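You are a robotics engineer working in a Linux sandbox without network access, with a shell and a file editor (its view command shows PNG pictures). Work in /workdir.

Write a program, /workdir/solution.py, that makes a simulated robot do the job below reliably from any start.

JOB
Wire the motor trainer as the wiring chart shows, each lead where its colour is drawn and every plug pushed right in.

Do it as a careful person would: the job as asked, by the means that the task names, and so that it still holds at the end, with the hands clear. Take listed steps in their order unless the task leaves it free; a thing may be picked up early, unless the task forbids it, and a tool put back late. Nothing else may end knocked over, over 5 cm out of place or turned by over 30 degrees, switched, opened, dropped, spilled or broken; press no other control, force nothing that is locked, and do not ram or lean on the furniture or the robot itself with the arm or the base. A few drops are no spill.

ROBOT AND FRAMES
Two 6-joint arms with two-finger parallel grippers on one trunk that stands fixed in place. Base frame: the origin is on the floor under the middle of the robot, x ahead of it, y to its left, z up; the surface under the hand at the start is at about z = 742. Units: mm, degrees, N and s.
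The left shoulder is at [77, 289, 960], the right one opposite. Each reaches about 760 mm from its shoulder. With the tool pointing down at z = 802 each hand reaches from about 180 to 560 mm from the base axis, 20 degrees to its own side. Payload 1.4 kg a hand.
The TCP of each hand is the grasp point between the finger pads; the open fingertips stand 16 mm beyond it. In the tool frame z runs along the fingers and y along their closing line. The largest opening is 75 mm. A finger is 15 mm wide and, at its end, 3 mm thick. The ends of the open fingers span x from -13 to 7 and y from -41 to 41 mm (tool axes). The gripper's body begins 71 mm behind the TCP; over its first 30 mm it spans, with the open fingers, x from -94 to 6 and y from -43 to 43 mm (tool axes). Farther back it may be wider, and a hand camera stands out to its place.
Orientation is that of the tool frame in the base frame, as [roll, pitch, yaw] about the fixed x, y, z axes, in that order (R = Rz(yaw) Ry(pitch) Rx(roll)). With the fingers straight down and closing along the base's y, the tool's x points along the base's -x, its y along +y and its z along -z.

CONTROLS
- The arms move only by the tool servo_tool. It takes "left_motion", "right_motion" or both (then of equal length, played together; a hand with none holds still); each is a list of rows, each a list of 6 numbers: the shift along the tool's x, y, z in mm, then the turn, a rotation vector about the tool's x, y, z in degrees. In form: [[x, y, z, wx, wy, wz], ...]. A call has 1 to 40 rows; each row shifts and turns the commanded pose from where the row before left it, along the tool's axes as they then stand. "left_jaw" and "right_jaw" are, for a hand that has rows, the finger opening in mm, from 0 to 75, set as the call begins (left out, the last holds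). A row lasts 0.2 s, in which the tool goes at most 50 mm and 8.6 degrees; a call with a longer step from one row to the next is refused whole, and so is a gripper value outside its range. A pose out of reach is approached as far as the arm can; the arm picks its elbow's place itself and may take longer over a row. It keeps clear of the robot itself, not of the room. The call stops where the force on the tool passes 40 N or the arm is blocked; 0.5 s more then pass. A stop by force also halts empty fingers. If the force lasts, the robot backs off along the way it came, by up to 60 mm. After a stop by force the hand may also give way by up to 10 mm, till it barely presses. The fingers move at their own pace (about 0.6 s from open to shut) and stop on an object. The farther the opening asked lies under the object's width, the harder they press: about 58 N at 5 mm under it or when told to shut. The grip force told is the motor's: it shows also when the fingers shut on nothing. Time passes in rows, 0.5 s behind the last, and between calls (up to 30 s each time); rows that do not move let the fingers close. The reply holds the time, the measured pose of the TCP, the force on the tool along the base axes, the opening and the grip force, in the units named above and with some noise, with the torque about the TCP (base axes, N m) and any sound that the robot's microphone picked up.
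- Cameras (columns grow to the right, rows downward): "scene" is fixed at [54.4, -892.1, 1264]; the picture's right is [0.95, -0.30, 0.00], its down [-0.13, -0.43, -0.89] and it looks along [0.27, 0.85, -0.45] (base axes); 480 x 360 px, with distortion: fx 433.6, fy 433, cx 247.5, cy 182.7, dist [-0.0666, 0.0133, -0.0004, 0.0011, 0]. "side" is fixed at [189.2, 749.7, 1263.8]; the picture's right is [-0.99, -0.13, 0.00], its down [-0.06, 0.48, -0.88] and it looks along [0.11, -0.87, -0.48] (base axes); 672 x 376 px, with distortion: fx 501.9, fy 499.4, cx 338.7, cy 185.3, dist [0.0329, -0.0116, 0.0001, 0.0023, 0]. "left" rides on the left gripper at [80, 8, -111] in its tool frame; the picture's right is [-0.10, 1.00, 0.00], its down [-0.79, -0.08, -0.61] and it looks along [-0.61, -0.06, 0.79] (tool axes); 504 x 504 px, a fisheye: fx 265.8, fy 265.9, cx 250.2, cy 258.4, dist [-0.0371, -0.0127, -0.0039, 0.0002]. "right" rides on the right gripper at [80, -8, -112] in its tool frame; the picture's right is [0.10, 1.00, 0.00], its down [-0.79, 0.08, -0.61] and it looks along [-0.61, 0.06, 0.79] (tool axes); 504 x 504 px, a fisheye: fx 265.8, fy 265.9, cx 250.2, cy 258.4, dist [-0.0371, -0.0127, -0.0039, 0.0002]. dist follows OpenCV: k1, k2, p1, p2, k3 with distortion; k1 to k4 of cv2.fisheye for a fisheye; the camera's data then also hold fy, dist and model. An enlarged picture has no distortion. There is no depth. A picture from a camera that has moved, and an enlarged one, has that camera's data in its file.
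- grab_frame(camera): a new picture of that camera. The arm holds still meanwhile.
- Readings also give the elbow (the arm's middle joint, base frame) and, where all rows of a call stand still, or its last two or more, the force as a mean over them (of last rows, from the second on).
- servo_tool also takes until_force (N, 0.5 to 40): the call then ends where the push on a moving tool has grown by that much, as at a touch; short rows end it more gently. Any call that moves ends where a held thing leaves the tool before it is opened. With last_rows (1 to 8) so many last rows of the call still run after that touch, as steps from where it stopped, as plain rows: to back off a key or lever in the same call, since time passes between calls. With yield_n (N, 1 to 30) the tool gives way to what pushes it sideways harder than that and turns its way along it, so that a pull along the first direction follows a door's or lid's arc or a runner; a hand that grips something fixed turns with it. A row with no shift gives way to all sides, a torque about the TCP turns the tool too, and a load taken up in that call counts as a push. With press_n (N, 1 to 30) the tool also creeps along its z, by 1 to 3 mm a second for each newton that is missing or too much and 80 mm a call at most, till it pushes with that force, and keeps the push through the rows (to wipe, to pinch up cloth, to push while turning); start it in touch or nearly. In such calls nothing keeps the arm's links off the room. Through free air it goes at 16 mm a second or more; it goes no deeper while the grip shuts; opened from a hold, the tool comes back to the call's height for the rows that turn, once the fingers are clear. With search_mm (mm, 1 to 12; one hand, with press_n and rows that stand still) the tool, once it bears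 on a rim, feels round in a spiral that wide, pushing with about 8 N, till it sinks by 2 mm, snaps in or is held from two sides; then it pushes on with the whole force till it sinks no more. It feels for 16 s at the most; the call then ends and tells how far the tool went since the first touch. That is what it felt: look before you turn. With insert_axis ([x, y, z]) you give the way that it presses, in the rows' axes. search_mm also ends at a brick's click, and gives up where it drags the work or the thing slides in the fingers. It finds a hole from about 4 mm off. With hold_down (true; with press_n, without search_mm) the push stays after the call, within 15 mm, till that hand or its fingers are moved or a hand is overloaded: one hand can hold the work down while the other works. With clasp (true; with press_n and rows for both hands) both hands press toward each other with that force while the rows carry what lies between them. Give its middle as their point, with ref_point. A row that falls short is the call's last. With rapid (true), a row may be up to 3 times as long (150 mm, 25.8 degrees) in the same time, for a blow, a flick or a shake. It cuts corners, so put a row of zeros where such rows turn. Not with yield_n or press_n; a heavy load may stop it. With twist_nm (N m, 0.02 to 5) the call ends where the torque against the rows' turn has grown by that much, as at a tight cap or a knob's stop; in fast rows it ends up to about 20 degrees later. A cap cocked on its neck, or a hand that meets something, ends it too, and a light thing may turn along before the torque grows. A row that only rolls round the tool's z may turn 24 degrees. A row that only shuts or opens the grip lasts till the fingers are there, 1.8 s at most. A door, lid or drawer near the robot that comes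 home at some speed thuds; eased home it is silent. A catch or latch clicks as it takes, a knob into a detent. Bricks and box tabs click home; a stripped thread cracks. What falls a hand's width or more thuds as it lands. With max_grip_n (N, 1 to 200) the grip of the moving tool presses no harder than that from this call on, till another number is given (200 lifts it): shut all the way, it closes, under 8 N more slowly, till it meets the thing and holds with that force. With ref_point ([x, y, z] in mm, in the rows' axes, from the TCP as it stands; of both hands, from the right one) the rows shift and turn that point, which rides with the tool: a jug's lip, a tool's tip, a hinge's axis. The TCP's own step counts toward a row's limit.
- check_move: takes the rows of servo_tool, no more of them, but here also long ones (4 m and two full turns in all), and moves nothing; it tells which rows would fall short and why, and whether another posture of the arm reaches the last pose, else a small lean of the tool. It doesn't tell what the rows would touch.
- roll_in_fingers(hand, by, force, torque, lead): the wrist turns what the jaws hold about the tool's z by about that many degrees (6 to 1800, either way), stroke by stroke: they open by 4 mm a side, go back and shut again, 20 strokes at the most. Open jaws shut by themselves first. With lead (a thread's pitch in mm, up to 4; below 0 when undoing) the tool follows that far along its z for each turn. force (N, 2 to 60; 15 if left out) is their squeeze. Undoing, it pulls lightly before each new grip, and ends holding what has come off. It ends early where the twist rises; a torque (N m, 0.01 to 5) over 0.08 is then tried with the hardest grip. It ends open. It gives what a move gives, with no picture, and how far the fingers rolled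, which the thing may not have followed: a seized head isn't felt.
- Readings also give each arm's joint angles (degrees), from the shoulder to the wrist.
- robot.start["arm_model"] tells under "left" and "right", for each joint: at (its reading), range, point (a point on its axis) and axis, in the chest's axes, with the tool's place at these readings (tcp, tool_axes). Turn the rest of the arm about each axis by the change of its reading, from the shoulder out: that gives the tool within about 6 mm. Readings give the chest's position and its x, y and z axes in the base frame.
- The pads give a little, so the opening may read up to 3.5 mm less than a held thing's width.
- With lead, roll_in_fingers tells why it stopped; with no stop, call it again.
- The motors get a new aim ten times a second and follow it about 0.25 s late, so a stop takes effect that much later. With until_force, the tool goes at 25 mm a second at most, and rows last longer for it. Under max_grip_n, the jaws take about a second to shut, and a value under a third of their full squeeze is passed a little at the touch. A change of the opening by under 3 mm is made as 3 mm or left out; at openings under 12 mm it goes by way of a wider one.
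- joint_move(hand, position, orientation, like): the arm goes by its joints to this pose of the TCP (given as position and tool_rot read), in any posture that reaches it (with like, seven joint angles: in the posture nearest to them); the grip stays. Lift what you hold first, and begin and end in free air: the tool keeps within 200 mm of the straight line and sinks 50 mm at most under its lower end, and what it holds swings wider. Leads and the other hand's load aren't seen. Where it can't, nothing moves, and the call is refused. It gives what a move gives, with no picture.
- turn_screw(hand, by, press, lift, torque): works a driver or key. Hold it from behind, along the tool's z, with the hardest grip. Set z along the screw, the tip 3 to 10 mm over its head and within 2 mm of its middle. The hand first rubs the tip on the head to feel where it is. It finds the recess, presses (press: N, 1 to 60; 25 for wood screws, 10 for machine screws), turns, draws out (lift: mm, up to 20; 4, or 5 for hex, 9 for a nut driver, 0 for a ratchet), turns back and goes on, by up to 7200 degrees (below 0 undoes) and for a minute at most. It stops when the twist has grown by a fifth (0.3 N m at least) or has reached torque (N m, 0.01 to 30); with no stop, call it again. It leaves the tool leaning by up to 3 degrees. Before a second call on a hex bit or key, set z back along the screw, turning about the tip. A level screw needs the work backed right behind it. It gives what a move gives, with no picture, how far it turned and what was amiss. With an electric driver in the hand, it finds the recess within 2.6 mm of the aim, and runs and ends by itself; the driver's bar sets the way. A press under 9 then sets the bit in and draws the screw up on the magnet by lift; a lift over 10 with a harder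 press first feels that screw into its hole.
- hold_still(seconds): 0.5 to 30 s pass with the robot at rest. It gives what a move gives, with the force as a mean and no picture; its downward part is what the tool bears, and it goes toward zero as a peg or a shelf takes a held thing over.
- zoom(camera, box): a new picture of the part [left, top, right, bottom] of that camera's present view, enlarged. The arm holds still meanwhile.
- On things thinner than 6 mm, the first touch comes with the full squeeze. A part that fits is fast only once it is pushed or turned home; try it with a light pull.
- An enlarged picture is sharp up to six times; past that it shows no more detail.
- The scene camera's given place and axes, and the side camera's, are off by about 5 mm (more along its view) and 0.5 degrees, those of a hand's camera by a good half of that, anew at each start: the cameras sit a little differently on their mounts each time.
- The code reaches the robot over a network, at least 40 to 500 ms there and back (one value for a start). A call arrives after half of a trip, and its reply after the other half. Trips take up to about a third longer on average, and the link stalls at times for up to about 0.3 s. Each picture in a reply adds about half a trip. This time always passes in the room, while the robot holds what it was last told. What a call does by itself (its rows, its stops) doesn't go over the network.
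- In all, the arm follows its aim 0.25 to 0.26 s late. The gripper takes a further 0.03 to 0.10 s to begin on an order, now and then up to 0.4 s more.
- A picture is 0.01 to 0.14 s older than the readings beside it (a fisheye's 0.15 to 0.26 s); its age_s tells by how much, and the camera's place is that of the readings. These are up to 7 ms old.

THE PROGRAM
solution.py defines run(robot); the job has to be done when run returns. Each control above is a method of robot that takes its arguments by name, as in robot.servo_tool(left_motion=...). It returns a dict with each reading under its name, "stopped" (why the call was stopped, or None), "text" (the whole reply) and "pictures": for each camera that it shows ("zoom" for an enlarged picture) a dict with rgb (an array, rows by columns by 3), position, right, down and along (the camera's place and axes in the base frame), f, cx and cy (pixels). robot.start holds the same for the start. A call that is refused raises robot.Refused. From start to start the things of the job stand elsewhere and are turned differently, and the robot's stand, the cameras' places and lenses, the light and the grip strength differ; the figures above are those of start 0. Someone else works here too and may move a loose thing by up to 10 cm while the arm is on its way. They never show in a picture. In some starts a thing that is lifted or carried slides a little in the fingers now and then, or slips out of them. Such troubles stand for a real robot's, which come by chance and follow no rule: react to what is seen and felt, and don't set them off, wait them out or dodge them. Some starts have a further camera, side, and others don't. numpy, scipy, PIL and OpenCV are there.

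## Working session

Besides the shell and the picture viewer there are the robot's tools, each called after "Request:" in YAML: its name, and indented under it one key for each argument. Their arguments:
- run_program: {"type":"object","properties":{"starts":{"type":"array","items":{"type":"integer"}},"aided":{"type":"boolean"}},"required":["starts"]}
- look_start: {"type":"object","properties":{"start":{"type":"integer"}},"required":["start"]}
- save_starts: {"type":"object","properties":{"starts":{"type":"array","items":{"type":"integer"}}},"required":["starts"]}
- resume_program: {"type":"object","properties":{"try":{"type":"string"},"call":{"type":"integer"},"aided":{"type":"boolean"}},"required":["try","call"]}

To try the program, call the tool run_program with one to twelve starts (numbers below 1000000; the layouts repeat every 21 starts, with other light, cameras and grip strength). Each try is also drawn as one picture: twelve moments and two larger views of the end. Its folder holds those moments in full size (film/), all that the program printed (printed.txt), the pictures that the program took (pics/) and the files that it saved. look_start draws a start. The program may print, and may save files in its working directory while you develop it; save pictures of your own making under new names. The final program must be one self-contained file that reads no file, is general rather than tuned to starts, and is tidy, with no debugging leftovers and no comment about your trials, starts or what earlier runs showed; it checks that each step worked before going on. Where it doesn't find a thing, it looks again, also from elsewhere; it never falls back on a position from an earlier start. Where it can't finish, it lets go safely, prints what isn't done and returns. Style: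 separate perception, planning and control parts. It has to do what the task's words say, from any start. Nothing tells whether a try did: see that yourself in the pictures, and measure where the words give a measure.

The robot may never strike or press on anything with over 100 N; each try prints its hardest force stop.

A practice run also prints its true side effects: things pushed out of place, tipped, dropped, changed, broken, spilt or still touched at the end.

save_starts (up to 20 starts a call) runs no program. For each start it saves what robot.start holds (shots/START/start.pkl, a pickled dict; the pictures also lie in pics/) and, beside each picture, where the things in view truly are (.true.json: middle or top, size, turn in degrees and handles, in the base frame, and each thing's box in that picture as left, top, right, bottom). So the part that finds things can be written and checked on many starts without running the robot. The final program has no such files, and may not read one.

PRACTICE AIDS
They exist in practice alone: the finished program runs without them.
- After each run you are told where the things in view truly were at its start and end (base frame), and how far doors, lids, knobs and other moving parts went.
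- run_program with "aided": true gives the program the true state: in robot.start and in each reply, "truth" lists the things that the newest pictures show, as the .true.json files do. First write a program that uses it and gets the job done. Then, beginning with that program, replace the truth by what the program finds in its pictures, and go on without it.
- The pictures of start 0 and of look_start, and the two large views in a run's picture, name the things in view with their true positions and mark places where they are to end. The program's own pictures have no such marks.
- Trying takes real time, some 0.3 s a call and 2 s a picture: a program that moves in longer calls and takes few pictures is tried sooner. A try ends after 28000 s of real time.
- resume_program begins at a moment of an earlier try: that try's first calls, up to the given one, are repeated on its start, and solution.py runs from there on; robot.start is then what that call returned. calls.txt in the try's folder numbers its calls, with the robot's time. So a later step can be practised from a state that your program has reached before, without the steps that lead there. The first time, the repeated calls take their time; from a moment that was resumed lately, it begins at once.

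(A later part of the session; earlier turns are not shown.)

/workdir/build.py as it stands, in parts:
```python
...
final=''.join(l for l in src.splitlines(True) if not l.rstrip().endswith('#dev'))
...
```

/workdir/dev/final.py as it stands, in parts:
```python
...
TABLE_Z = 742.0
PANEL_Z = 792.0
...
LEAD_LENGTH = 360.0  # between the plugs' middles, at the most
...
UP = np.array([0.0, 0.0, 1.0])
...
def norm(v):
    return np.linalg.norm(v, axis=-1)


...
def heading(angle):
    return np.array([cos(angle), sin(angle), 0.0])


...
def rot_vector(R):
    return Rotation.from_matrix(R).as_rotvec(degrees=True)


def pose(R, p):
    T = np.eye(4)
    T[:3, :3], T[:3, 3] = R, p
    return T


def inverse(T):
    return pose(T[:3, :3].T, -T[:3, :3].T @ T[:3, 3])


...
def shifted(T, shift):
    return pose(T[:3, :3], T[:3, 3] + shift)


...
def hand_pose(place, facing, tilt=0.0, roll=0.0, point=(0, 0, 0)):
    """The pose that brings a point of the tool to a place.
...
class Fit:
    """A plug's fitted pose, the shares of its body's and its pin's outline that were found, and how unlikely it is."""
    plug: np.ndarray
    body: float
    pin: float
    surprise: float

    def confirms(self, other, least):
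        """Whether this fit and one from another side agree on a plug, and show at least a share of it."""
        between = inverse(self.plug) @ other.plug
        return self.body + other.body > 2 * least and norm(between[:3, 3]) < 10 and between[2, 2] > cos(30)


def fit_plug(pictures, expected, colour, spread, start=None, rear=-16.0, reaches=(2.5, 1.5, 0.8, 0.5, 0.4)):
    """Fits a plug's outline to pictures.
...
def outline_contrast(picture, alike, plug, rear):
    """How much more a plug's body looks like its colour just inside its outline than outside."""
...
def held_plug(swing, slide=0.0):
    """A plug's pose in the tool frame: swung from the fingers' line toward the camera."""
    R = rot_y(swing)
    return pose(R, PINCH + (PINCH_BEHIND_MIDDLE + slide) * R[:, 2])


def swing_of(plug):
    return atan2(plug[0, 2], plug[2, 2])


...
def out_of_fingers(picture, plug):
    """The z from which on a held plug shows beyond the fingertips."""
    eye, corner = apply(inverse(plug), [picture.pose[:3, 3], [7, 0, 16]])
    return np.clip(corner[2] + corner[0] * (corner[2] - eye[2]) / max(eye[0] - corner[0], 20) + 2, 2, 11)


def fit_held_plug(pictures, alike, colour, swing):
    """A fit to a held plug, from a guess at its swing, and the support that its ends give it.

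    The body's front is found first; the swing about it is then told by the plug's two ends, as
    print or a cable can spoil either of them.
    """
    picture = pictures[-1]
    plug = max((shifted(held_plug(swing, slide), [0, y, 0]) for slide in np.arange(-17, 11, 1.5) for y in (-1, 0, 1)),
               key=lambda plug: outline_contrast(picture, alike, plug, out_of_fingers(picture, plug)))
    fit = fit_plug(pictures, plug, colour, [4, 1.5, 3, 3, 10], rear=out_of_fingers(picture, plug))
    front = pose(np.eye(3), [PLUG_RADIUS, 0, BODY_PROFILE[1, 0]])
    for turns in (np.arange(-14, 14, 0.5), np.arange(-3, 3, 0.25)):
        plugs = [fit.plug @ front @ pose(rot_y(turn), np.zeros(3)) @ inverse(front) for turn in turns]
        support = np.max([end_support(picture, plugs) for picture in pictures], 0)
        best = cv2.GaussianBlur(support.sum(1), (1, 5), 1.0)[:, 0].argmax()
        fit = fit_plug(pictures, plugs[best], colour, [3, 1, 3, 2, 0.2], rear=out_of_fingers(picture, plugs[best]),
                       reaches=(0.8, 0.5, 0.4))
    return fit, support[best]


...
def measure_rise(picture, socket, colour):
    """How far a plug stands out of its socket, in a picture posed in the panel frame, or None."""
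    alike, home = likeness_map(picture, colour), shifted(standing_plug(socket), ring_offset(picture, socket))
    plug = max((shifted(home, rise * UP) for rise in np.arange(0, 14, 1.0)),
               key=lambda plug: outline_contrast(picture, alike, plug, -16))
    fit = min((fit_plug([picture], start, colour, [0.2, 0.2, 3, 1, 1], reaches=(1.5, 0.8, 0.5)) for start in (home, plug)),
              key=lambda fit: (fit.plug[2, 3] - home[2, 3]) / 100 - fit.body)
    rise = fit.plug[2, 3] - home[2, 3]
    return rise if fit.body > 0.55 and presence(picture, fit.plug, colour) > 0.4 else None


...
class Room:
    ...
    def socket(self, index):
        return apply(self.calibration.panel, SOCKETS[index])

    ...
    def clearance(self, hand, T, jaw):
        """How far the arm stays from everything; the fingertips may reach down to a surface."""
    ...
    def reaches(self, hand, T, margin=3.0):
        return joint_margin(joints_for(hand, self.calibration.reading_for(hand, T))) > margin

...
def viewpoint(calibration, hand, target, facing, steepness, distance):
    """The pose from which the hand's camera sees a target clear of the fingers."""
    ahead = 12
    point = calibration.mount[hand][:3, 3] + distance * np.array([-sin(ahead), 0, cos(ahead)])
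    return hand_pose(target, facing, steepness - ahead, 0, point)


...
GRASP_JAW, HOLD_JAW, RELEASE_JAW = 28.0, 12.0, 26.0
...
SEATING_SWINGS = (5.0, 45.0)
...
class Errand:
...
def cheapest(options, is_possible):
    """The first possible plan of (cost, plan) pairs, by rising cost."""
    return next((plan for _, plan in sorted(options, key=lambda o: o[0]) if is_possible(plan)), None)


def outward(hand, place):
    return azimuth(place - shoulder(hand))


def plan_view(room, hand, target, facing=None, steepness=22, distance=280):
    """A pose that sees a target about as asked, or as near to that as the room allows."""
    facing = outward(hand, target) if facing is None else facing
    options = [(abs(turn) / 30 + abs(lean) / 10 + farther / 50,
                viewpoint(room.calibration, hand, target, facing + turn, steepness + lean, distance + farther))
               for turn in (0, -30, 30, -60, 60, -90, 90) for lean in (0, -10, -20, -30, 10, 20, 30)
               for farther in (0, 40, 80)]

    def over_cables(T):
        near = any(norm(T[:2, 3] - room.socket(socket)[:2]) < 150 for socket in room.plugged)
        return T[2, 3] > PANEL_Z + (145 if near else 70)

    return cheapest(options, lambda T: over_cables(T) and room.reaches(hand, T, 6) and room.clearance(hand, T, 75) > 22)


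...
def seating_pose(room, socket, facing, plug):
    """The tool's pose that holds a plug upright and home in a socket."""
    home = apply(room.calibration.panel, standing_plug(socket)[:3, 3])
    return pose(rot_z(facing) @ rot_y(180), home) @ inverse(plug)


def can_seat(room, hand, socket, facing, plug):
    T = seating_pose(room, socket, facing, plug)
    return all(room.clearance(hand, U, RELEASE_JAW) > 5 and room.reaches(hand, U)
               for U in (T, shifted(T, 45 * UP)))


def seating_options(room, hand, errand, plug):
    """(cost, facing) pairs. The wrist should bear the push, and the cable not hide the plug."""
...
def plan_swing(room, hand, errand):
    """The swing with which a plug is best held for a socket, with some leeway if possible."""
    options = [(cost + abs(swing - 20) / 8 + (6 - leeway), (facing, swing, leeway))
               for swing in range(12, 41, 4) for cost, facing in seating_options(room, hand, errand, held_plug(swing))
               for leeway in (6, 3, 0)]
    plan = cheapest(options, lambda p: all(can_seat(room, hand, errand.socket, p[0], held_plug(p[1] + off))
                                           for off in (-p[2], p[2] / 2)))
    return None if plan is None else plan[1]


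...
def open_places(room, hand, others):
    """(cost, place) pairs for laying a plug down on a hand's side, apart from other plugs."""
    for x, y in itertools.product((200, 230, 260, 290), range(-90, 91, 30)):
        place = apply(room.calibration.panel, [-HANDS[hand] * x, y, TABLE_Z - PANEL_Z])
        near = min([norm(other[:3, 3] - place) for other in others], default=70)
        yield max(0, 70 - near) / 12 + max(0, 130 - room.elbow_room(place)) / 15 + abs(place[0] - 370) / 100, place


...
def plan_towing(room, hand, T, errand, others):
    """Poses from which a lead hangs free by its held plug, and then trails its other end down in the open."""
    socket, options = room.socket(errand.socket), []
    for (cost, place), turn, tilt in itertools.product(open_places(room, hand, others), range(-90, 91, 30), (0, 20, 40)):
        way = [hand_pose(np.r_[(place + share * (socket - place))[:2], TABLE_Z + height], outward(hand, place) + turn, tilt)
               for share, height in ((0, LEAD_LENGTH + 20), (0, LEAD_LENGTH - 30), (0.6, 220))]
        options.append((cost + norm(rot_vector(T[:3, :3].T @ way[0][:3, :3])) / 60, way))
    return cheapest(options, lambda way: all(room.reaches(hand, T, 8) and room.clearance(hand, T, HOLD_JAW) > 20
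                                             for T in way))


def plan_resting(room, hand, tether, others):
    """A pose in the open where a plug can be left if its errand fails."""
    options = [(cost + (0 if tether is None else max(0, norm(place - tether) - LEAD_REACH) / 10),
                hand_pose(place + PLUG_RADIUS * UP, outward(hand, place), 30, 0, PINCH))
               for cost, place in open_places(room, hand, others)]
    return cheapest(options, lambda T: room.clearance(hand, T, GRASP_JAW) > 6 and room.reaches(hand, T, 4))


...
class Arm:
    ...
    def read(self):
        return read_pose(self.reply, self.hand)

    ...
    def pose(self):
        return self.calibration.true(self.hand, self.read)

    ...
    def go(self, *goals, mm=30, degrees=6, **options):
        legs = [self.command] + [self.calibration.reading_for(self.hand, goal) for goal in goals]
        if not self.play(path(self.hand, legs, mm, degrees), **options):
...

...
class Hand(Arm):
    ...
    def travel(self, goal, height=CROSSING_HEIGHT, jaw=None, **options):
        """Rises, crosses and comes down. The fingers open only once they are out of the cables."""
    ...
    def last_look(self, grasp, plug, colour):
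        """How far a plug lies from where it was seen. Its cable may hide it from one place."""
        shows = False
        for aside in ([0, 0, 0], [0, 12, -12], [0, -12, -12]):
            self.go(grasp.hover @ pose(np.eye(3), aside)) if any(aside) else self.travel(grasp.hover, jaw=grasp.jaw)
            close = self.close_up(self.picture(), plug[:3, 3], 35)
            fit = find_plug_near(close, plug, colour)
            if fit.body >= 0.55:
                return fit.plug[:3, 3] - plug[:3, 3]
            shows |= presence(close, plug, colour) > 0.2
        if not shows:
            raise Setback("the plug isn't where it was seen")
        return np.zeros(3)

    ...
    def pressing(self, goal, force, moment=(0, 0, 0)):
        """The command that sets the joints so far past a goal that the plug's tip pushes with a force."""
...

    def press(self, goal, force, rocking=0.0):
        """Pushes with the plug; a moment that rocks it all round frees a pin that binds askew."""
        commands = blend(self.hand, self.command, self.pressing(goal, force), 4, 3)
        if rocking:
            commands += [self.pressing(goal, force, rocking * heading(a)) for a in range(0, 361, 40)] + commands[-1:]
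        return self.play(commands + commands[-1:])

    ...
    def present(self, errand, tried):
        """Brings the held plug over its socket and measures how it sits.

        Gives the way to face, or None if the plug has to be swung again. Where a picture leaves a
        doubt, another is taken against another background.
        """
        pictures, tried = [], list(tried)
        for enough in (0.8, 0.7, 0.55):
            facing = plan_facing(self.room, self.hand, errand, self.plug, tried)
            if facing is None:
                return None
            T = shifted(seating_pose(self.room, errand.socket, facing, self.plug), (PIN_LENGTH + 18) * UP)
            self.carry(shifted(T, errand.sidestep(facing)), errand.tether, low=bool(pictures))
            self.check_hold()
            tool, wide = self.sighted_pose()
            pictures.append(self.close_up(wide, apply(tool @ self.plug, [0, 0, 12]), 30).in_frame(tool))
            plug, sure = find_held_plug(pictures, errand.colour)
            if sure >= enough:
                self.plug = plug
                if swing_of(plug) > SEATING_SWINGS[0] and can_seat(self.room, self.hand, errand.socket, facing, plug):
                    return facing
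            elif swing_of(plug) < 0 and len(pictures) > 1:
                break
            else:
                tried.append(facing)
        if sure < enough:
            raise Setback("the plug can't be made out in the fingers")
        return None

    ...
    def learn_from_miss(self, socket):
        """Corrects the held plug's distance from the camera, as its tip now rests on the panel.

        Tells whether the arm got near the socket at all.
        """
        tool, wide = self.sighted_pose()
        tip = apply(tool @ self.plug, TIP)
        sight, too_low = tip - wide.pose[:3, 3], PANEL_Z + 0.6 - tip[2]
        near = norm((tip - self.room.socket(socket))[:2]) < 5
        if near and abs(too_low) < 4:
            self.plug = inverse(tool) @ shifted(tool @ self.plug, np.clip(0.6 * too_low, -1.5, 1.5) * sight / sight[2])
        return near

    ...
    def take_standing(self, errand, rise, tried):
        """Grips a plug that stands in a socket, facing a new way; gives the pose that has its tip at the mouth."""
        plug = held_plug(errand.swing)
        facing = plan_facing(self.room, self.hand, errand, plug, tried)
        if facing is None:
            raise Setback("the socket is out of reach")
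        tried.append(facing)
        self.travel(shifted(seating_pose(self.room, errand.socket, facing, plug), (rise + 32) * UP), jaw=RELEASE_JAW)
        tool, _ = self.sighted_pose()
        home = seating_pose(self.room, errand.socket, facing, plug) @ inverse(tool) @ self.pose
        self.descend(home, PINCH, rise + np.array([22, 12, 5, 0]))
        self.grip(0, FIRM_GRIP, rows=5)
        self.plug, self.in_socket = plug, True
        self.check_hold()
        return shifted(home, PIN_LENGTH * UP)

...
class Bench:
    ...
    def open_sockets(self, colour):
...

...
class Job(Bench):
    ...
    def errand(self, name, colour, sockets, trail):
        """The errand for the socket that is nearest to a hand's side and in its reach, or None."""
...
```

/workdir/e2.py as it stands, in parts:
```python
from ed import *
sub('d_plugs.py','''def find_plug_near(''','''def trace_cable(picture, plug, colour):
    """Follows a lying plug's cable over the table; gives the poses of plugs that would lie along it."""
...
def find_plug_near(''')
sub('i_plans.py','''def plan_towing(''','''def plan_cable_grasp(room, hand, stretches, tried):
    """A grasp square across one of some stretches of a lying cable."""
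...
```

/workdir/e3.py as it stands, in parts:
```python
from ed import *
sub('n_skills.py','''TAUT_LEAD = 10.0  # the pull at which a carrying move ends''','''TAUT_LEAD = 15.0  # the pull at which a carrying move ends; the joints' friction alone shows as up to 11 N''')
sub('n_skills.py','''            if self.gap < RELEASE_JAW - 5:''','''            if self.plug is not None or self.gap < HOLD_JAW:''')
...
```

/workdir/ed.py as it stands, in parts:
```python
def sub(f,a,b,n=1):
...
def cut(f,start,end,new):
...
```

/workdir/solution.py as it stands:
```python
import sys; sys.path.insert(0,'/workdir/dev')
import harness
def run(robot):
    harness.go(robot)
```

```bash
cd /workdir; cat src/y_search.py src/z_job.py; cat build.py ed.py
```

```text
# ---------------------------------------------------------------------------------------------
# Control: looking round
# ---------------------------------------------------------------------------------------------

class Bench:
    """The two hands, and what they have found out about the things before them."""

    def __init__(self, robot):
        self.calibration = Calibration(robot.start)
        self.room = Room(self.calibration)
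        self.hands = {name: Hand(robot, self.room, name) for name in HANDS}
        self.wiring = {}
        self.last_seen = {colour: [] for colour in PLUG_TINTS}
        self.vain_searches = dict.fromkeys(PLUG_TINTS, 0)

    def use(self, name):
        """A hand to work with, the other one being out of the way."""
        for other in self.hands.values():
            if other.hand != name:
                other.park()
        return self.hands[name]

    def hands_for(self, place):
        """The hands' names, the one on that side of the trainer first."""
        return sorted(HANDS, key=lambda name: -HANDS[name] * (place[1] - self.calibration.panel[1, 3]))

    def open_sockets(self, colour):
        return [socket for socket in self.wiring[colour] if socket not in self.room.plugged]

    def tether(self, colour):
        """The place of a lead's seated plug, or None."""
        seated = [socket for socket in self.wiring.get(colour, []) if socket in self.room.plugged]
        return self.room.socket(seated[0]) if seated else None

    def other_plugs(self, colour):
        """The loose plugs of the other leads, as they were last seen."""
        return [plug for other in self.wiring if other != colour and self.open_sockets(other)
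                for plug in self.last_seen[other]]

    def survey(self):
        for hand in self.hands.values():
            hand.go(parking_pose(hand.hand), jaw=75)
        for name in HANDS:
            self.calibrate(self.use(name))
            if not self.wiring:
                self.study_chart(self.hands[name])
        if not self.wiring:
            raise Setback("the chart can't be read")

    def calibrate(self, hand):
        """Finds the panel, and views it from several sides to learn how the hand truly stands."""
        side = HANDS[hand.hand]
        for x, y in ((430, 30), (380, 60), (480, 0), (400, -30), (350, 90), (500, 90)):
            if not hand.sightings:
                hand.go(viewpoint(self.calibration, hand.hand, np.array([x, y * side, PANEL_Z]), -25 * side, 42, 340))
                hand.view()
        if not hand.sightings:
            raise Setback("the trainer isn't in view")
        for turn, steepness, x in ((0, 30, 30), (-55, 22, 70), (-50, 50, 40), (45, 35, 30)):
            target = apply(self.calibration.panel, [-x * side, -20, 0])
            hand.look(target, facing=outward(hand.hand, target) + turn * side, steepness=steepness, distance=240)

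    def study_chart(self, hand):
        for facing, distance in ((-15, 330), (10, 380), (-30, 360)):
            picture = hand.look(self.room.chart_pose()[:3, 3], facing=facing * HANDS[hand.hand],
                                steepness=68, distance=distance)
            reading = picture and read_chart(picture, self.room.chart_pose())
            if reading:
                self.wiring, chart = reading
                self.room.chart = inverse(self.calibration.bench) @ chart
                return

    def scan(self, picture, colour, around):
        """What looks like loose plugs of a colour round a place on the table or on the panel."""
        panel, tether = self.calibration.panel, self.tether(colour)
        corners = np.array(list(itertools.product((-1, 1), (-1, 1), (0, 1))))
        if around[2] > PANEL_Z - 5:
            level, bears, hidden = PANEL_Z, self.room.over_panel, []
        else:
            level, bears = TABLE_Z, self.room.on_table
            hidden = [np.array(list(itertools.product(*np.transpose(Room.MOUNT)))),
                      apply(panel, corners * [*(PANEL_HALF + 2), -50])]
        hidden += [apply(panel, SOCKETS[socket] + corners * [6, 6, 34])
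                   for socket, seated in self.room.plugged.items() if seated == colour]
        found = find_lying_plugs(picture, colour, np.r_[around[:2], level + PLUG_RADIUS], 220, hidden)
        note("  scan", colour, [(round(score, 2), plug[:2, 3].round(), round(azimuth(plug[:3, 2]))) for score, plug in found[:4]])  #dev
        return [plug for score, plug in found if score > 0.6 and bears(plug[:3, 3])
                and (tether is None or norm(plug[:3, 3] - tether) < LEAD_LENGTH)][:3]

    def places_to_search(self, colour):
        side, tether = -1 if SOCKETS[self.wiring[colour], 0].mean() < -30 else 1, self.tether(colour)
        places = [apply(self.calibration.panel, [sign * x, y, TABLE_Z - PANEL_Z]) for sign in (side, -side)
                  for x, y in ((260, -20), (260, 130), (260, -130), (90, 150), (90, -150), (400, 0))]
        places[6:6] = [apply(self.calibration.panel, [x, 0, 0]) for x in (60 * side, -60 * side)]
        return ([plug[:3, 3] for plug in self.last_seen[colour][:1]]
                + [place for place in places if tether is None or norm(place - tether) < LEAD_LENGTH + 30])

    def sight_plugs(self, place, colour, turn):
        """Fits to what looks like loose plugs of a colour round a place, best first."""
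        hand = self.use(self.hands_for(place)[0])
        wide, fits = hand.look(place, facing=outward(hand.hand, place) + turn), []
        if wide is None:
            return []
        for other in self.wiring:
            if other != colour and self.open_sockets(other) and not self.room.over_panel(place):
                self.last_seen[other] = self.scan(wide, other, place)[:2] or self.last_seen[other]
        for rough in self.scan(wide, colour, place):
            if sum(fit.body > SURE_FIT for fit in fits) < len(self.open_sockets(colour)):
                fits.append(refine_lying_plug(hand.close_up(wide, rough[:3, 3], 40), rough, colour))
        note("  fits", colour, [(f.plug[:3, 3].round(), round(azimuth(f.plug[:3, 2])), round(pitch_of(f.plug)), round(f.body, 2)) for f in fits])  #dev
        return sorted(fits, key=lambda fit: -fit.body)

    def find_plugs(self, colour, turn):
        """Looks round for the loose plugs of a colour; turn varies the side from which it looks.

        A doubtful one counts if it is seen in the same pose from another side. After each search
        in vain less of it has to show, as its own cable may lie across it.
        """
        least = max(0.38, 0.58 - 0.1 * self.vain_searches[colour])
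        for place in self.places_to_search(colour):
            fits = self.sight_plugs(place, colour, turn)
            earlier = [fit for fit in fits if fit.body > least - 0.13]
            if earlier and earlier[0].body <= SURE_FIT:
                fits = self.sight_plugs(earlier[0].plug[:3, 3], colour, turn + (45 if turn <= 0 else -45))
            else:
                earlier = []
            plugs = [fit.plug for fit in fits
                     if fit.body > SURE_FIT or any(fit.confirms(other, least) for other in earlier)]
            if plugs:
                self.last_seen[colour] = plugs
                return plugs
        self.vain_searches[colour] += 1
        return []

    def review(self, expected):
        """Looks for plugs of the expected colours in sockets, from other sides where a doubt is left.

        Gives each plug's rise, or None where there is none. A socket that can't be judged is left out.
        """
        views, doubtful = {socket: [] for socket in expected}, set(expected)
        for name, turn in (("right", 0), ("left", 0), ("left", -60), ("right", -60), ("right", 40), ("left", 40)):
            sockets = [socket for socket in doubtful if SOCKETS[socket, 0] * HANDS[name] < 0]
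            if not sockets:
                continue
            hand, target = self.use(name), apply(self.calibration.panel, SOCKETS[sockets].mean(0))
            wide = hand.look(target, facing=outward(name, target) + turn * HANDS[name], steepness=42, distance=260)
            for socket in sockets if wide and wide.fixed else []:
                rise, shows = hand.inspect(wide, socket, expected[socket])
                views[socket].append((rise, shows))
                if rise is not None and abs(rise) < SURELY_HOME:
                    views[socket] = views[socket][-1:]
                    doubtful.remove(socket)
        expected and note("REVIEW", {s: v for s, v in views.items() if s in doubtful})  #dev
        verdicts = {}
        for socket, seen in views.items():
            rises = [rise for rise, _ in seen if rise is not None]
            if rises:
                verdicts[socket] = np.median(rises)
            elif len(seen) > 1 and not any(shows for _, shows in seen):
                verdicts[socket] = None
        return verdicts


# ---------------------------------------------------------------------------------------------
# The job
# ---------------------------------------------------------------------------------------------

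class Job(Bench):
    """Wires lead after lead, then checks the whole panel and mends what is amiss."""

    def __init__(self, robot):
        super().__init__(robot)
        self.proud = {}   # the rise of the plugs that are in their sockets but not home
        self.grasps = []  # the poses in which the present plug was tried in vain
        self.shifts = 0   # how often it was laid down anew
        self.regrips = {socket: [] for socket in range(len(SOCKETS))}  # the ways faced to unplug a plug
        self.setbacks = 0

    def errand(self, name, colour, sockets, trail):
        """The errand for the socket that is nearest to a hand's side and in its reach, or None."""
        for socket in sorted(sockets, key=lambda socket: HANDS[name] * SOCKETS[socket, 0]):
            errand = Errand(colour, socket, self.tether(colour), trail)
            errand.swing = plan_swing(self.room, name, errand)
            if errand.swing is not None:
                return errand
        return None

    def plug_in(self, colour):
        """Takes one loose plug of a colour to a socket, or first to where it can be handled."""
        plugs = self.find_plugs(colour, (0, 35, -35)[self.setbacks % 3])
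        if not plugs:
            raise OutOfSight(f"no loose {colour} plug is in sight")
        names, plans = self.hands_for(plugs[0][:3, 3]), []
        for name, handicap in zip(names, (0, 3)):
            if all(plan.grasp.cost > 6 for plan in plans):
                plans += self.plan_picks(name, plugs, colour, handicap)
        if not plans or min(plan.grasp.cost for plan in plans) > 12 + 4 * self.shifts:
            second = self.tether(colour) is not None
            if (self.shift(names, plugs, colour, 6 if second else 10 + 8 * self.shifts)
                    or (not second and self.drag(names[0], plugs, colour))):
                return
            if not plans or (second and not self.shifts):
                self.shifts += 1
                raise OutOfReach(f"the {colour} plug can't be reached")
        plan = min(plans, key=lambda plan: plan.cost)
        note("  grasp", plan.hand, plan.plug[:3, 3], "jaw", plan.grasp.jaw, "swing", plan.grasp.swing, "cost", plan.grasp.cost, "facing", azimuth(plan.grasp.pose[:3, 1]) - 90)  #dev
        hand = self.use(plan.hand)
        self.grasps.append(plan.grasp.pose)
        hand.pick(plan.grasp, plan.plug, colour)
        checkpoint(self, "picked", colour)  #dev
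        if plan.errand.tether is None and any(
                self.room.elbow_room(plug[:3, 3]) < 45 or not any(plug is other.plug for other in plans)
                for plug in plugs if plug is not plan.plug):
            hand.tow(plan.errand, self.other_plugs(colour))
        self.seat(hand, plan.errand)

    def plan_picks(self, name, plugs, colour, handicap):
        """A hand's ways to take some plugs. The one in the tighter spot is better taken first."""
        plans = []
        for plug in plugs:
            errand = self.errand(name, colour, self.open_sockets(colour), apply(plug, [0, 0, -60]))
            grasp = errand and plan_grasp(self.room, name, plug, errand, self.grasps)
            if grasp:
                cost = handicap + grasp.cost + min(self.room.elbow_room(plug[:3, 3]), 110) / 6
                plans.append(Pick(name, plug, grasp, errand, cost))
        return plans

    def shift(self, names, plugs, colour, most_cost):
        """Lays one of some awkwardly lying plugs down anew; tells whether there was a fair way to."""
        for name, plug in itertools.product(names, plugs):
            plan = plan_shift(self.room, name, plug, self.tether(colour), self.other_plugs(colour), self.grasps)
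            if plan and plan[0].cost < most_cost:
                hand, (grasp, T) = self.use(name), plan
                note("TURN", name, grasp.swing, grasp.cost, "to", T[:3, 3])  #dev
                self.grasps.append(grasp.pose)
                self.shifts += 1
                hand.pick(grasp, plug, colour)
                hand.lay_down(T, self.tether(colour))
                self.last_seen[colour] = [T @ held_plug(grasp.swing)]
                return True
        return False

    def drag(self, name, plugs, colour):
        """Draws a lead into the open by its cable; tells whether there was a way to."""
        hand = self.use(name)
        picture = hand.look(apply(plugs[0], [0, 0, -60]))
        stretches = [stretch for plug in plugs if picture for stretch in trace_cable(picture, plug, colour)]
        dump("cable", picture, stretches)  #dev
        grasp = plan_cable_grasp(self.room, name, stretches, self.grasps)
        T = plan_resting(self.room, name, None, self.other_plugs(colour))
        if grasp is None or T is None:
            return False
        note("DRAG", grasp.pose[:3, 3], grasp.swing, grasp.cost, "to", T[:3, 3])  #dev
        self.grasps.append(grasp.pose)
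        self.shifts += 1
        hand.drag_cable(grasp, T)
        self.last_seen[colour] = [T]
        return True

    def seat(self, hand, errand):
        """Swings the held plug pin-down, finds its socket with it and pushes it in."""
        tried, misses, pivots = [], 0, 0
        while misses < 2 and pivots < 4:
            if plan_facing(self.room, hand.hand, errand, hand.plug) is None:
                hand.pivot(errand)
            facing = hand.present(errand, tried)
            if facing is None:
                pivots += 1
                continue
            checkpoint(self, "present", errand.colour, errand.socket)  #dev
            mouth = hand.find_socket(errand, facing)
            if mouth is not None and self.drive_home(hand, mouth, errand):
                self.grasps, self.shifts = [], 0
                return
            if mouth is None or errand.retries:
                tried.append(facing)
            misses += mouth is None
            errand.retries += 1
        raise Setback("the pin doesn't find its socket")

    def drive_home(self, hand, mouth, errand):
        """Pushes a plug in and tells whether it was left there. One that doesn't snap in is lifted out again."""
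        socket, colour = errand.socket, errand.colour
        self.room.plugged[socket], self.proud[socket] = colour, 3.0
        hand.push_home(mouth, PUSHES[:5 + errand.retries])
        if not hand.snapped and errand.retries < 4:
            note("UNPLUG")  #dev
            self.pull_out(hand, mouth, socket)
            return False
        hand.let_go()
        rise, shows = hand.inspect(hand.picture(), socket, colour)
        note("  SEATED", colour, socket, "snap", hand.snapped, "rise", rise, shows, true_rise(self.room.socket(socket)))  #dev
        if hand.snapped and (rise is None or rise < HOME_TOLERANCE):
            del self.proud[socket]
        hand.withdraw()
        return True

    def pull_out(self, hand, mouth, socket):
        self.proud[socket] = 3.0
        hand.pull_out(mouth)
        del self.room.plugged[socket], self.proud[socket]

    def unplug(self, socket):
        """Takes a plug out of its socket; gives the hand that holds it and the errand to seat it again."""
        colour = self.room.plugged.pop(socket)
        try:
            errands = {name: self.errand(name, colour, [socket],
                                         apply(self.calibration.panel, [-300 * HANDS[name], 0, 0]))
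                       for name in self.hands_for(self.room.socket(socket))}
            name = next((name for name in errands if errands[name]), None)
            if name is None:
                raise Setback("the socket is out of reach")
            hand, errand = self.use(name), errands[name]
            mouth = hand.take_standing(errand, self.proud.get(socket, 0.0), self.regrips[socket])
        finally:
            self.room.plugged[socket] = colour
        hand.origin = plan_resting(self.room, name, errand.tether, self.other_plugs(colour))
        self.pull_out(hand, mouth, socket)
        return hand, errand

    def reseat(self, socket):
        """Seats a plug anew that stands out of its socket, as it does with a cable caught under it."""
        note("REPIVOT")  #dev
        hand, errand = self.unplug(socket)
        errand.retries = len(self.regrips[socket])
        self.seat(hand, errand)

    def draw_out(self, colour):
        """Unplugs a lead's seated end, tows its loose end into the open, and seats the first one again."""
        socket, = set(self.wiring[colour]) & set(self.room.plugged)
        hand, errand = self.unplug(socket)
        self.last_seen[colour] = []
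        hand.tow(errand, self.other_plugs(colour))
        self.seat(hand, errand)

    def check(self, expected):
        """Brings what is known of some sockets up to date with what the pictures show."""
        for socket, rise in self.review(expected).items():
            self.room.plugged.pop(socket, None)
            self.proud.pop(socket, None)
            if rise is not None:
                self.room.plugged[socket] = expected[socket]
                if rise > HOME_TOLERANCE:
                    self.proud[socket] = rise

    def attempt(self, step, *arguments, colour=None):
        """Runs a step. After a setback it empties the hands and gives the setback."""
        try:
            step(*arguments)
        except (Setback, ValueError, cv2.error) as trouble:
            self.setbacks += 1
            setback(self, trouble)  #dev
            for hand in self.hands.values():
                hand.empty(self.tether(colour))
            return trouble
        return None

    def mend(self, sockets):
        """Seats anew those plugs in doubt that a look from several sides doesn't show to be home."""
        doubtful = {socket: self.room.plugged[socket] for socket in sockets if socket in self.proud}
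        self.attempt(self.check, doubtful)
        for socket, colour in doubtful.items():
            if socket in self.proud:
                self.attempt(self.reseat, socket, colour=colour)

    def wire_lead(self, colour):
        """Seats a lead's plugs. A second plug that can't be had where it lies is drawn into the open."""
        failures = 0
        for _ in range(7):
            sockets = self.open_sockets(colour)
            if not sockets:
                return
            checkpoint(self, "plug", colour)  #dev
            trouble = self.attempt(self.plug_in, colour, colour=colour)
            failures = failures + 1 if trouble else 0
            if isinstance(trouble, OutOfSight):
                self.attempt(self.check, dict.fromkeys(sockets, colour))
            if len(sockets) == len(self.open_sockets(colour)) == 1 and (isinstance(trouble, OutOfReach) or failures > 1):
                checkpoint(self, "draw", colour)  #dev
                self.attempt(self.draw_out, colour)
                failures, sockets = 0, self.wiring[colour]
            self.mend(sockets)

    def wire(self):
        for _ in range(4):
            for colour in self.wiring:
                self.wire_lead(colour)
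            checkpoint(self, "review")  #dev
            self.attempt(self.check, dict(self.room.plugged))
            if not self.undone():
                return
            self.mend(self.proud)

    def undone(self):
        if not self.wiring:
            return ["the chart wasn't read, and nothing is wired"]
        return [f"the {colour} plug is not {'right ' * (socket in self.proud)}in {SOCKET_NAMES[socket]}"
                for colour, sockets in self.wiring.items() for socket in sockets
                if socket in self.proud or socket not in self.room.plugged]


def run(robot):
    job = Job(robot)
    for _ in range(2):
        if not job.wiring or not all(hand.sightings for hand in job.hands.values()):
            job.attempt(job.survey)
    job.wire()
    for hand in job.hands.values():
        job.attempt(hand.park)
    note("GIVEUP", job.undone()) if job.undone() else note("DONE")  #dev
    for fault in job.undone():
        print("Not done:", fault)
import glob,sys,re
src=''.join(open(f).read() for f in sorted(glob.glob('/workdir/src/[a-z]_*.py')))
open('/workdir/dev/prog.py','w').write(src+'\n\ndef note(*a): pass\ndef show(*a,**k): pass\ndef checkpoint(*a): pass\ndef dump(*a): pass\ndef context(**k): pass\ndef setback(*a): pass\ndef true_rise(*a): pass\n')
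final=''.join(l for l in src.splitlines(True) if not l.rstrip().endswith('#dev'))
open('/workdir/dev/final.py','w').write(final)
def sub(f,a,b,n=1):
    f='/workdir/src/'+f if '/' not in f else f
    s=open(f).read(); assert a in s,(f,a); open(f,'w').write(s.replace(a,b,n))
def cut(f,start,end,new):
    f='/workdir/src/'+f if '/' not in f else f
    s=open(f).read(); i=s.index(start); j=s.index(end,i) if end else len(s); open(f,'w').write(s[:i]+new+s[j:])
```

```bash
cd /workdir; cat > /tmp/w.py <<'EOF'
from ed import *
sub('d_plugs.py','''    """A plug's fitted pose, the shares of its body's and its pin's outline that were found, and how unlikely it is."""''',
'''    """A plug's fitted pose, the shares found of its body's and its pin's outline, and how unlikely it is."""''')
sub('d_plugs.py','''    plug = max((shifted(held_plug(swing, slide), [0, y, 0]) for slide in np.arange(-17, 11, 1.5) for y in (-1, 0, 1)),
               key=lambda plug: outline_contrast(picture, alike, plug, out_of_fingers(picture, plug)))''',
'''    plugs = [shifted(held_plug(swing, slide), [0, y, 0]) for slide in np.arange(-17, 11, 1.5) for y in (-1, 0, 1)]
    plug = max(plugs, key=lambda plug: outline_contrast(picture, alike, plug, out_of_fingers(picture, plug)))''')
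sub('d_plugs.py','''    fit = min((fit_plug([picture], start, colour, [0.2, 0.2, 3, 1, 1], reaches=(1.5, 0.8, 0.5)) for start in (home, plug)),
              key=lambda fit: (fit.plug[2, 3] - home[2, 3]) / 100 - fit.body)''',
'''    fits = [fit_plug([picture], start, colour, [0.2, 0.2, 3, 1, 1], reaches=(1.5, 0.8, 0.5))
            for start in (home, plug)]
    fit = min(fits, key=lambda fit: (fit.plug[2, 3] - home[2, 3]) / 100 - fit.body)''')
sub('i_plans.py','''    return cheapest(options, lambda T: over_cables(T) and room.reaches(hand, T, 6) and room.clearance(hand, T, 75) > 22)''',
'''    return cheapest(options,
                    lambda T: over_cables(T) and room.reaches(hand, T, 6) and room.clearance(hand, T, 75) > 22)''')
sub('i_plans.py','''               for swing in range(12, 41, 4) for cost, facing in seating_options(room, hand, errand, held_plug(swing))
               for leeway in (6, 3, 0)]''',
'''               for swing in range(12, 41, 4)
               for cost, facing in seating_options(room, hand, errand, held_plug(swing))
               for leeway in (6, 3, 0)]''')
cut('i_plans.py','''    socket, options = room.socket(errand.socket), []
    for (cost, place), turn, tilt''','''def plan_resting''',
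'''    socket, places, options = room.socket(errand.socket), open_places(room, hand, others), []
    for (cost, place), turn, tilt in itertools.product(places, range(-90, 91, 30), (0, 20, 40)):
        facing = outward(hand, place) + turn
        way = [hand_pose(np.r_[(place + share * (socket - place))[:2], TABLE_Z + height], facing, tilt)
               for share, height in ((0, LEAD_LENGTH + 20), (0, LEAD_LENGTH - 30), (0.6, 220))]
        options.append((cost + norm(rot_vector(T[:3, :3].T @ way[0][:3, :3])) / 60, way))
    return cheapest(options, lambda way: all(room.reaches(hand, U, 8) and room.clearance(hand, U, HOLD_JAW) > 20
                                             for U in way))


''')
sub('n_skills.py','''            self.go(grasp.hover @ pose(np.eye(3), aside)) if any(aside) else self.travel(grasp.hover, jaw=grasp.jaw)
''','''            if any(aside):
                self.go(grasp.hover @ pose(np.eye(3), aside))
''')
sub('n_skills.py','''        shows = False
        for aside in ([0, 0, 0]''','''        shows = False
        self.travel(grasp.hover, jaw=grasp.jaw)
        for aside in ([0, 0, 0]''')
sub('n_skills.py','''            commands += [self.pressing(goal, force, rocking * heading(a)) for a in range(0, 361, 40)] + commands[-1:]
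''','''            round_about = [self.pressing(goal, force, rocking * heading(a)) for a in range(0, 361, 40)]
            commands += round_about + commands[-1:]
''')
sub('n_skills.py','''                if swing_of(plug) > SEATING_SWINGS[0] and can_seat(self.room, self.hand, errand.socket, facing, plug):
''','''                pin_down = swing_of(plug) > SEATING_SWINGS[0]
                if pin_down and can_seat(self.room, self.hand, errand.socket, facing, plug):
''')
sub('n_skills.py','''            self.plug = inverse(tool) @ shifted(tool @ self.plug, np.clip(0.6 * too_low, -1.5, 1.5) * sight / sight[2])
''','''            correction = np.clip(0.6 * too_low, -1.5, 1.5) * sight / sight[2]
            self.plug = inverse(tool) @ shifted(tool @ self.plug, correction)
''')
sub('n_skills.py','''        self.travel(shifted(seating_pose(self.room, errand.socket, facing, plug), (rise + 32) * UP), jaw=RELEASE_JAW)
''','''        over = shifted(seating_pose(self.room, errand.socket, facing, plug), (rise + 32) * UP)
        self.travel(over, jaw=RELEASE_JAW)
''')
sub('y_search.py','''                hand.go(viewpoint(self.calibration, hand.hand, np.array([x, y * side, PANEL_Z]), -25 * side, 42, 340))
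''','''                target = np.array([x, y * side, PANEL_Z])
                hand.go(viewpoint(self.calibration, hand.hand, target, -25 * side, 42, 340))
''')
sub('z_job.py','''            if len(sockets) == len(self.open_sockets(colour)) == 1 and (isinstance(trouble, OutOfReach) or failures > 1):
''','''            stuck = isinstance(trouble, OutOfReach) or failures > 1
            if stuck and len(sockets) == len(self.open_sockets(colour)) == 1:
''')
EOF
PYTHONPATH=/workdir python3 /tmp/w.py && python3 build.py && python3 dev/lint.py dev/final.py; awk 'length>115 {print FILENAME":"FNR": "$0}' dev/final.py; grep -nE 'note\(|#dev|dump\(|checkpoint\(|context\(|show\(|setback\(|true_rise|open\(|truth' dev/final.py; python3 -c "import ast;ast.parse(open('dev/final.py').read())"; wc -l dev/final.py; cat dev/lint.py | head -30
```

```text
unused globals []
unused members []
unknown attrs {'jac', 'fun', 'x'}
long [] lines 2242
2242 dev/final.py
import ast,builtins,sys,symtable
src=open(sys.argv[1]).read(); t=ast.parse(src); top=symtable.symtable(src,'p','exec'); G={s.get_name() for s in top.get_symbols() if s.is_assigned() or s.is_imported() or s.is_namespace()}|set(dir(builtins))
used=set()
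def walk(tb):
    for s in tb.get_symbols():
        if s.is_global() and s.is_referenced():
            used.add(s.get_name())
            if s.get_name() not in G: print('UNDEFINED',s.get_name(),'in',tb.get_name())
    for c in tb.get_children(): walk(c)
walk(top); print('unused globals',[g for g in G-set(dir(builtins))-used if g!='run'])
A={n.attr for n in ast.walk(t) if isinstance(n,ast.Attribute) and isinstance(n.ctx,ast.Load)}; D={f.name for c in t.body if isinstance(c,ast.ClassDef) for f in c.body if isinstance(f,ast.FunctionDef)}
S={n.attr for n in ast.walk(t) if isinstance(n,ast.Attribute) and isinstance(n.ctx,ast.Store)}|{x.id for c in t.body if isinstance(c,ast.ClassDef) for f in c.body if isinstance(f,(ast.Assign,ast.AnnAssign)) for x in ast.walk(f) if isinstance(x,ast.Name) and isinstance(x.ctx,ast.Store)}
print('unused members',[d for d in (D|S)-A if d[:2]!='__'])
print('unknown attrs',{n.attr for n in ast.walk(t) if isinstance(n,ast.Attribute) and isinstance(n.value,ast.Name) and n.value.id in('self','hand','room','grasp','fit','picture') and n.attr not in D|S})
print('long',[i+1 for i,l in enumerate(src.splitlines()) if len(l)>115], 'lines',src.count('\n'))
```

```bash
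cd /workdir; cp dev/final.py solution.py; cp dev/final.py dev/final049.py; cp dev/prog.py dev/prog049.py; ls runs | tail -3; ls runs | sed -E 's/.*start//' | sort -n | uniq | tr '\n' ' '
```

```text
048_start188
048_start198
048_start199
0 3 5 9 10 12 14 18 19 20 21 26 31 33 54 105 106 107 108 109 110 111 112 113 114 115 116 117 118 119 120 121 122 123 124 125 126 127 130 131 133 134 135 136 137 138 139 144 147 148 149 150 151 152 153 154 155 156 157 158 159 160 161 162 163 164 165 166 167 168 169 170 174 177 178 180 183 184 185 187 188 198 199 
```

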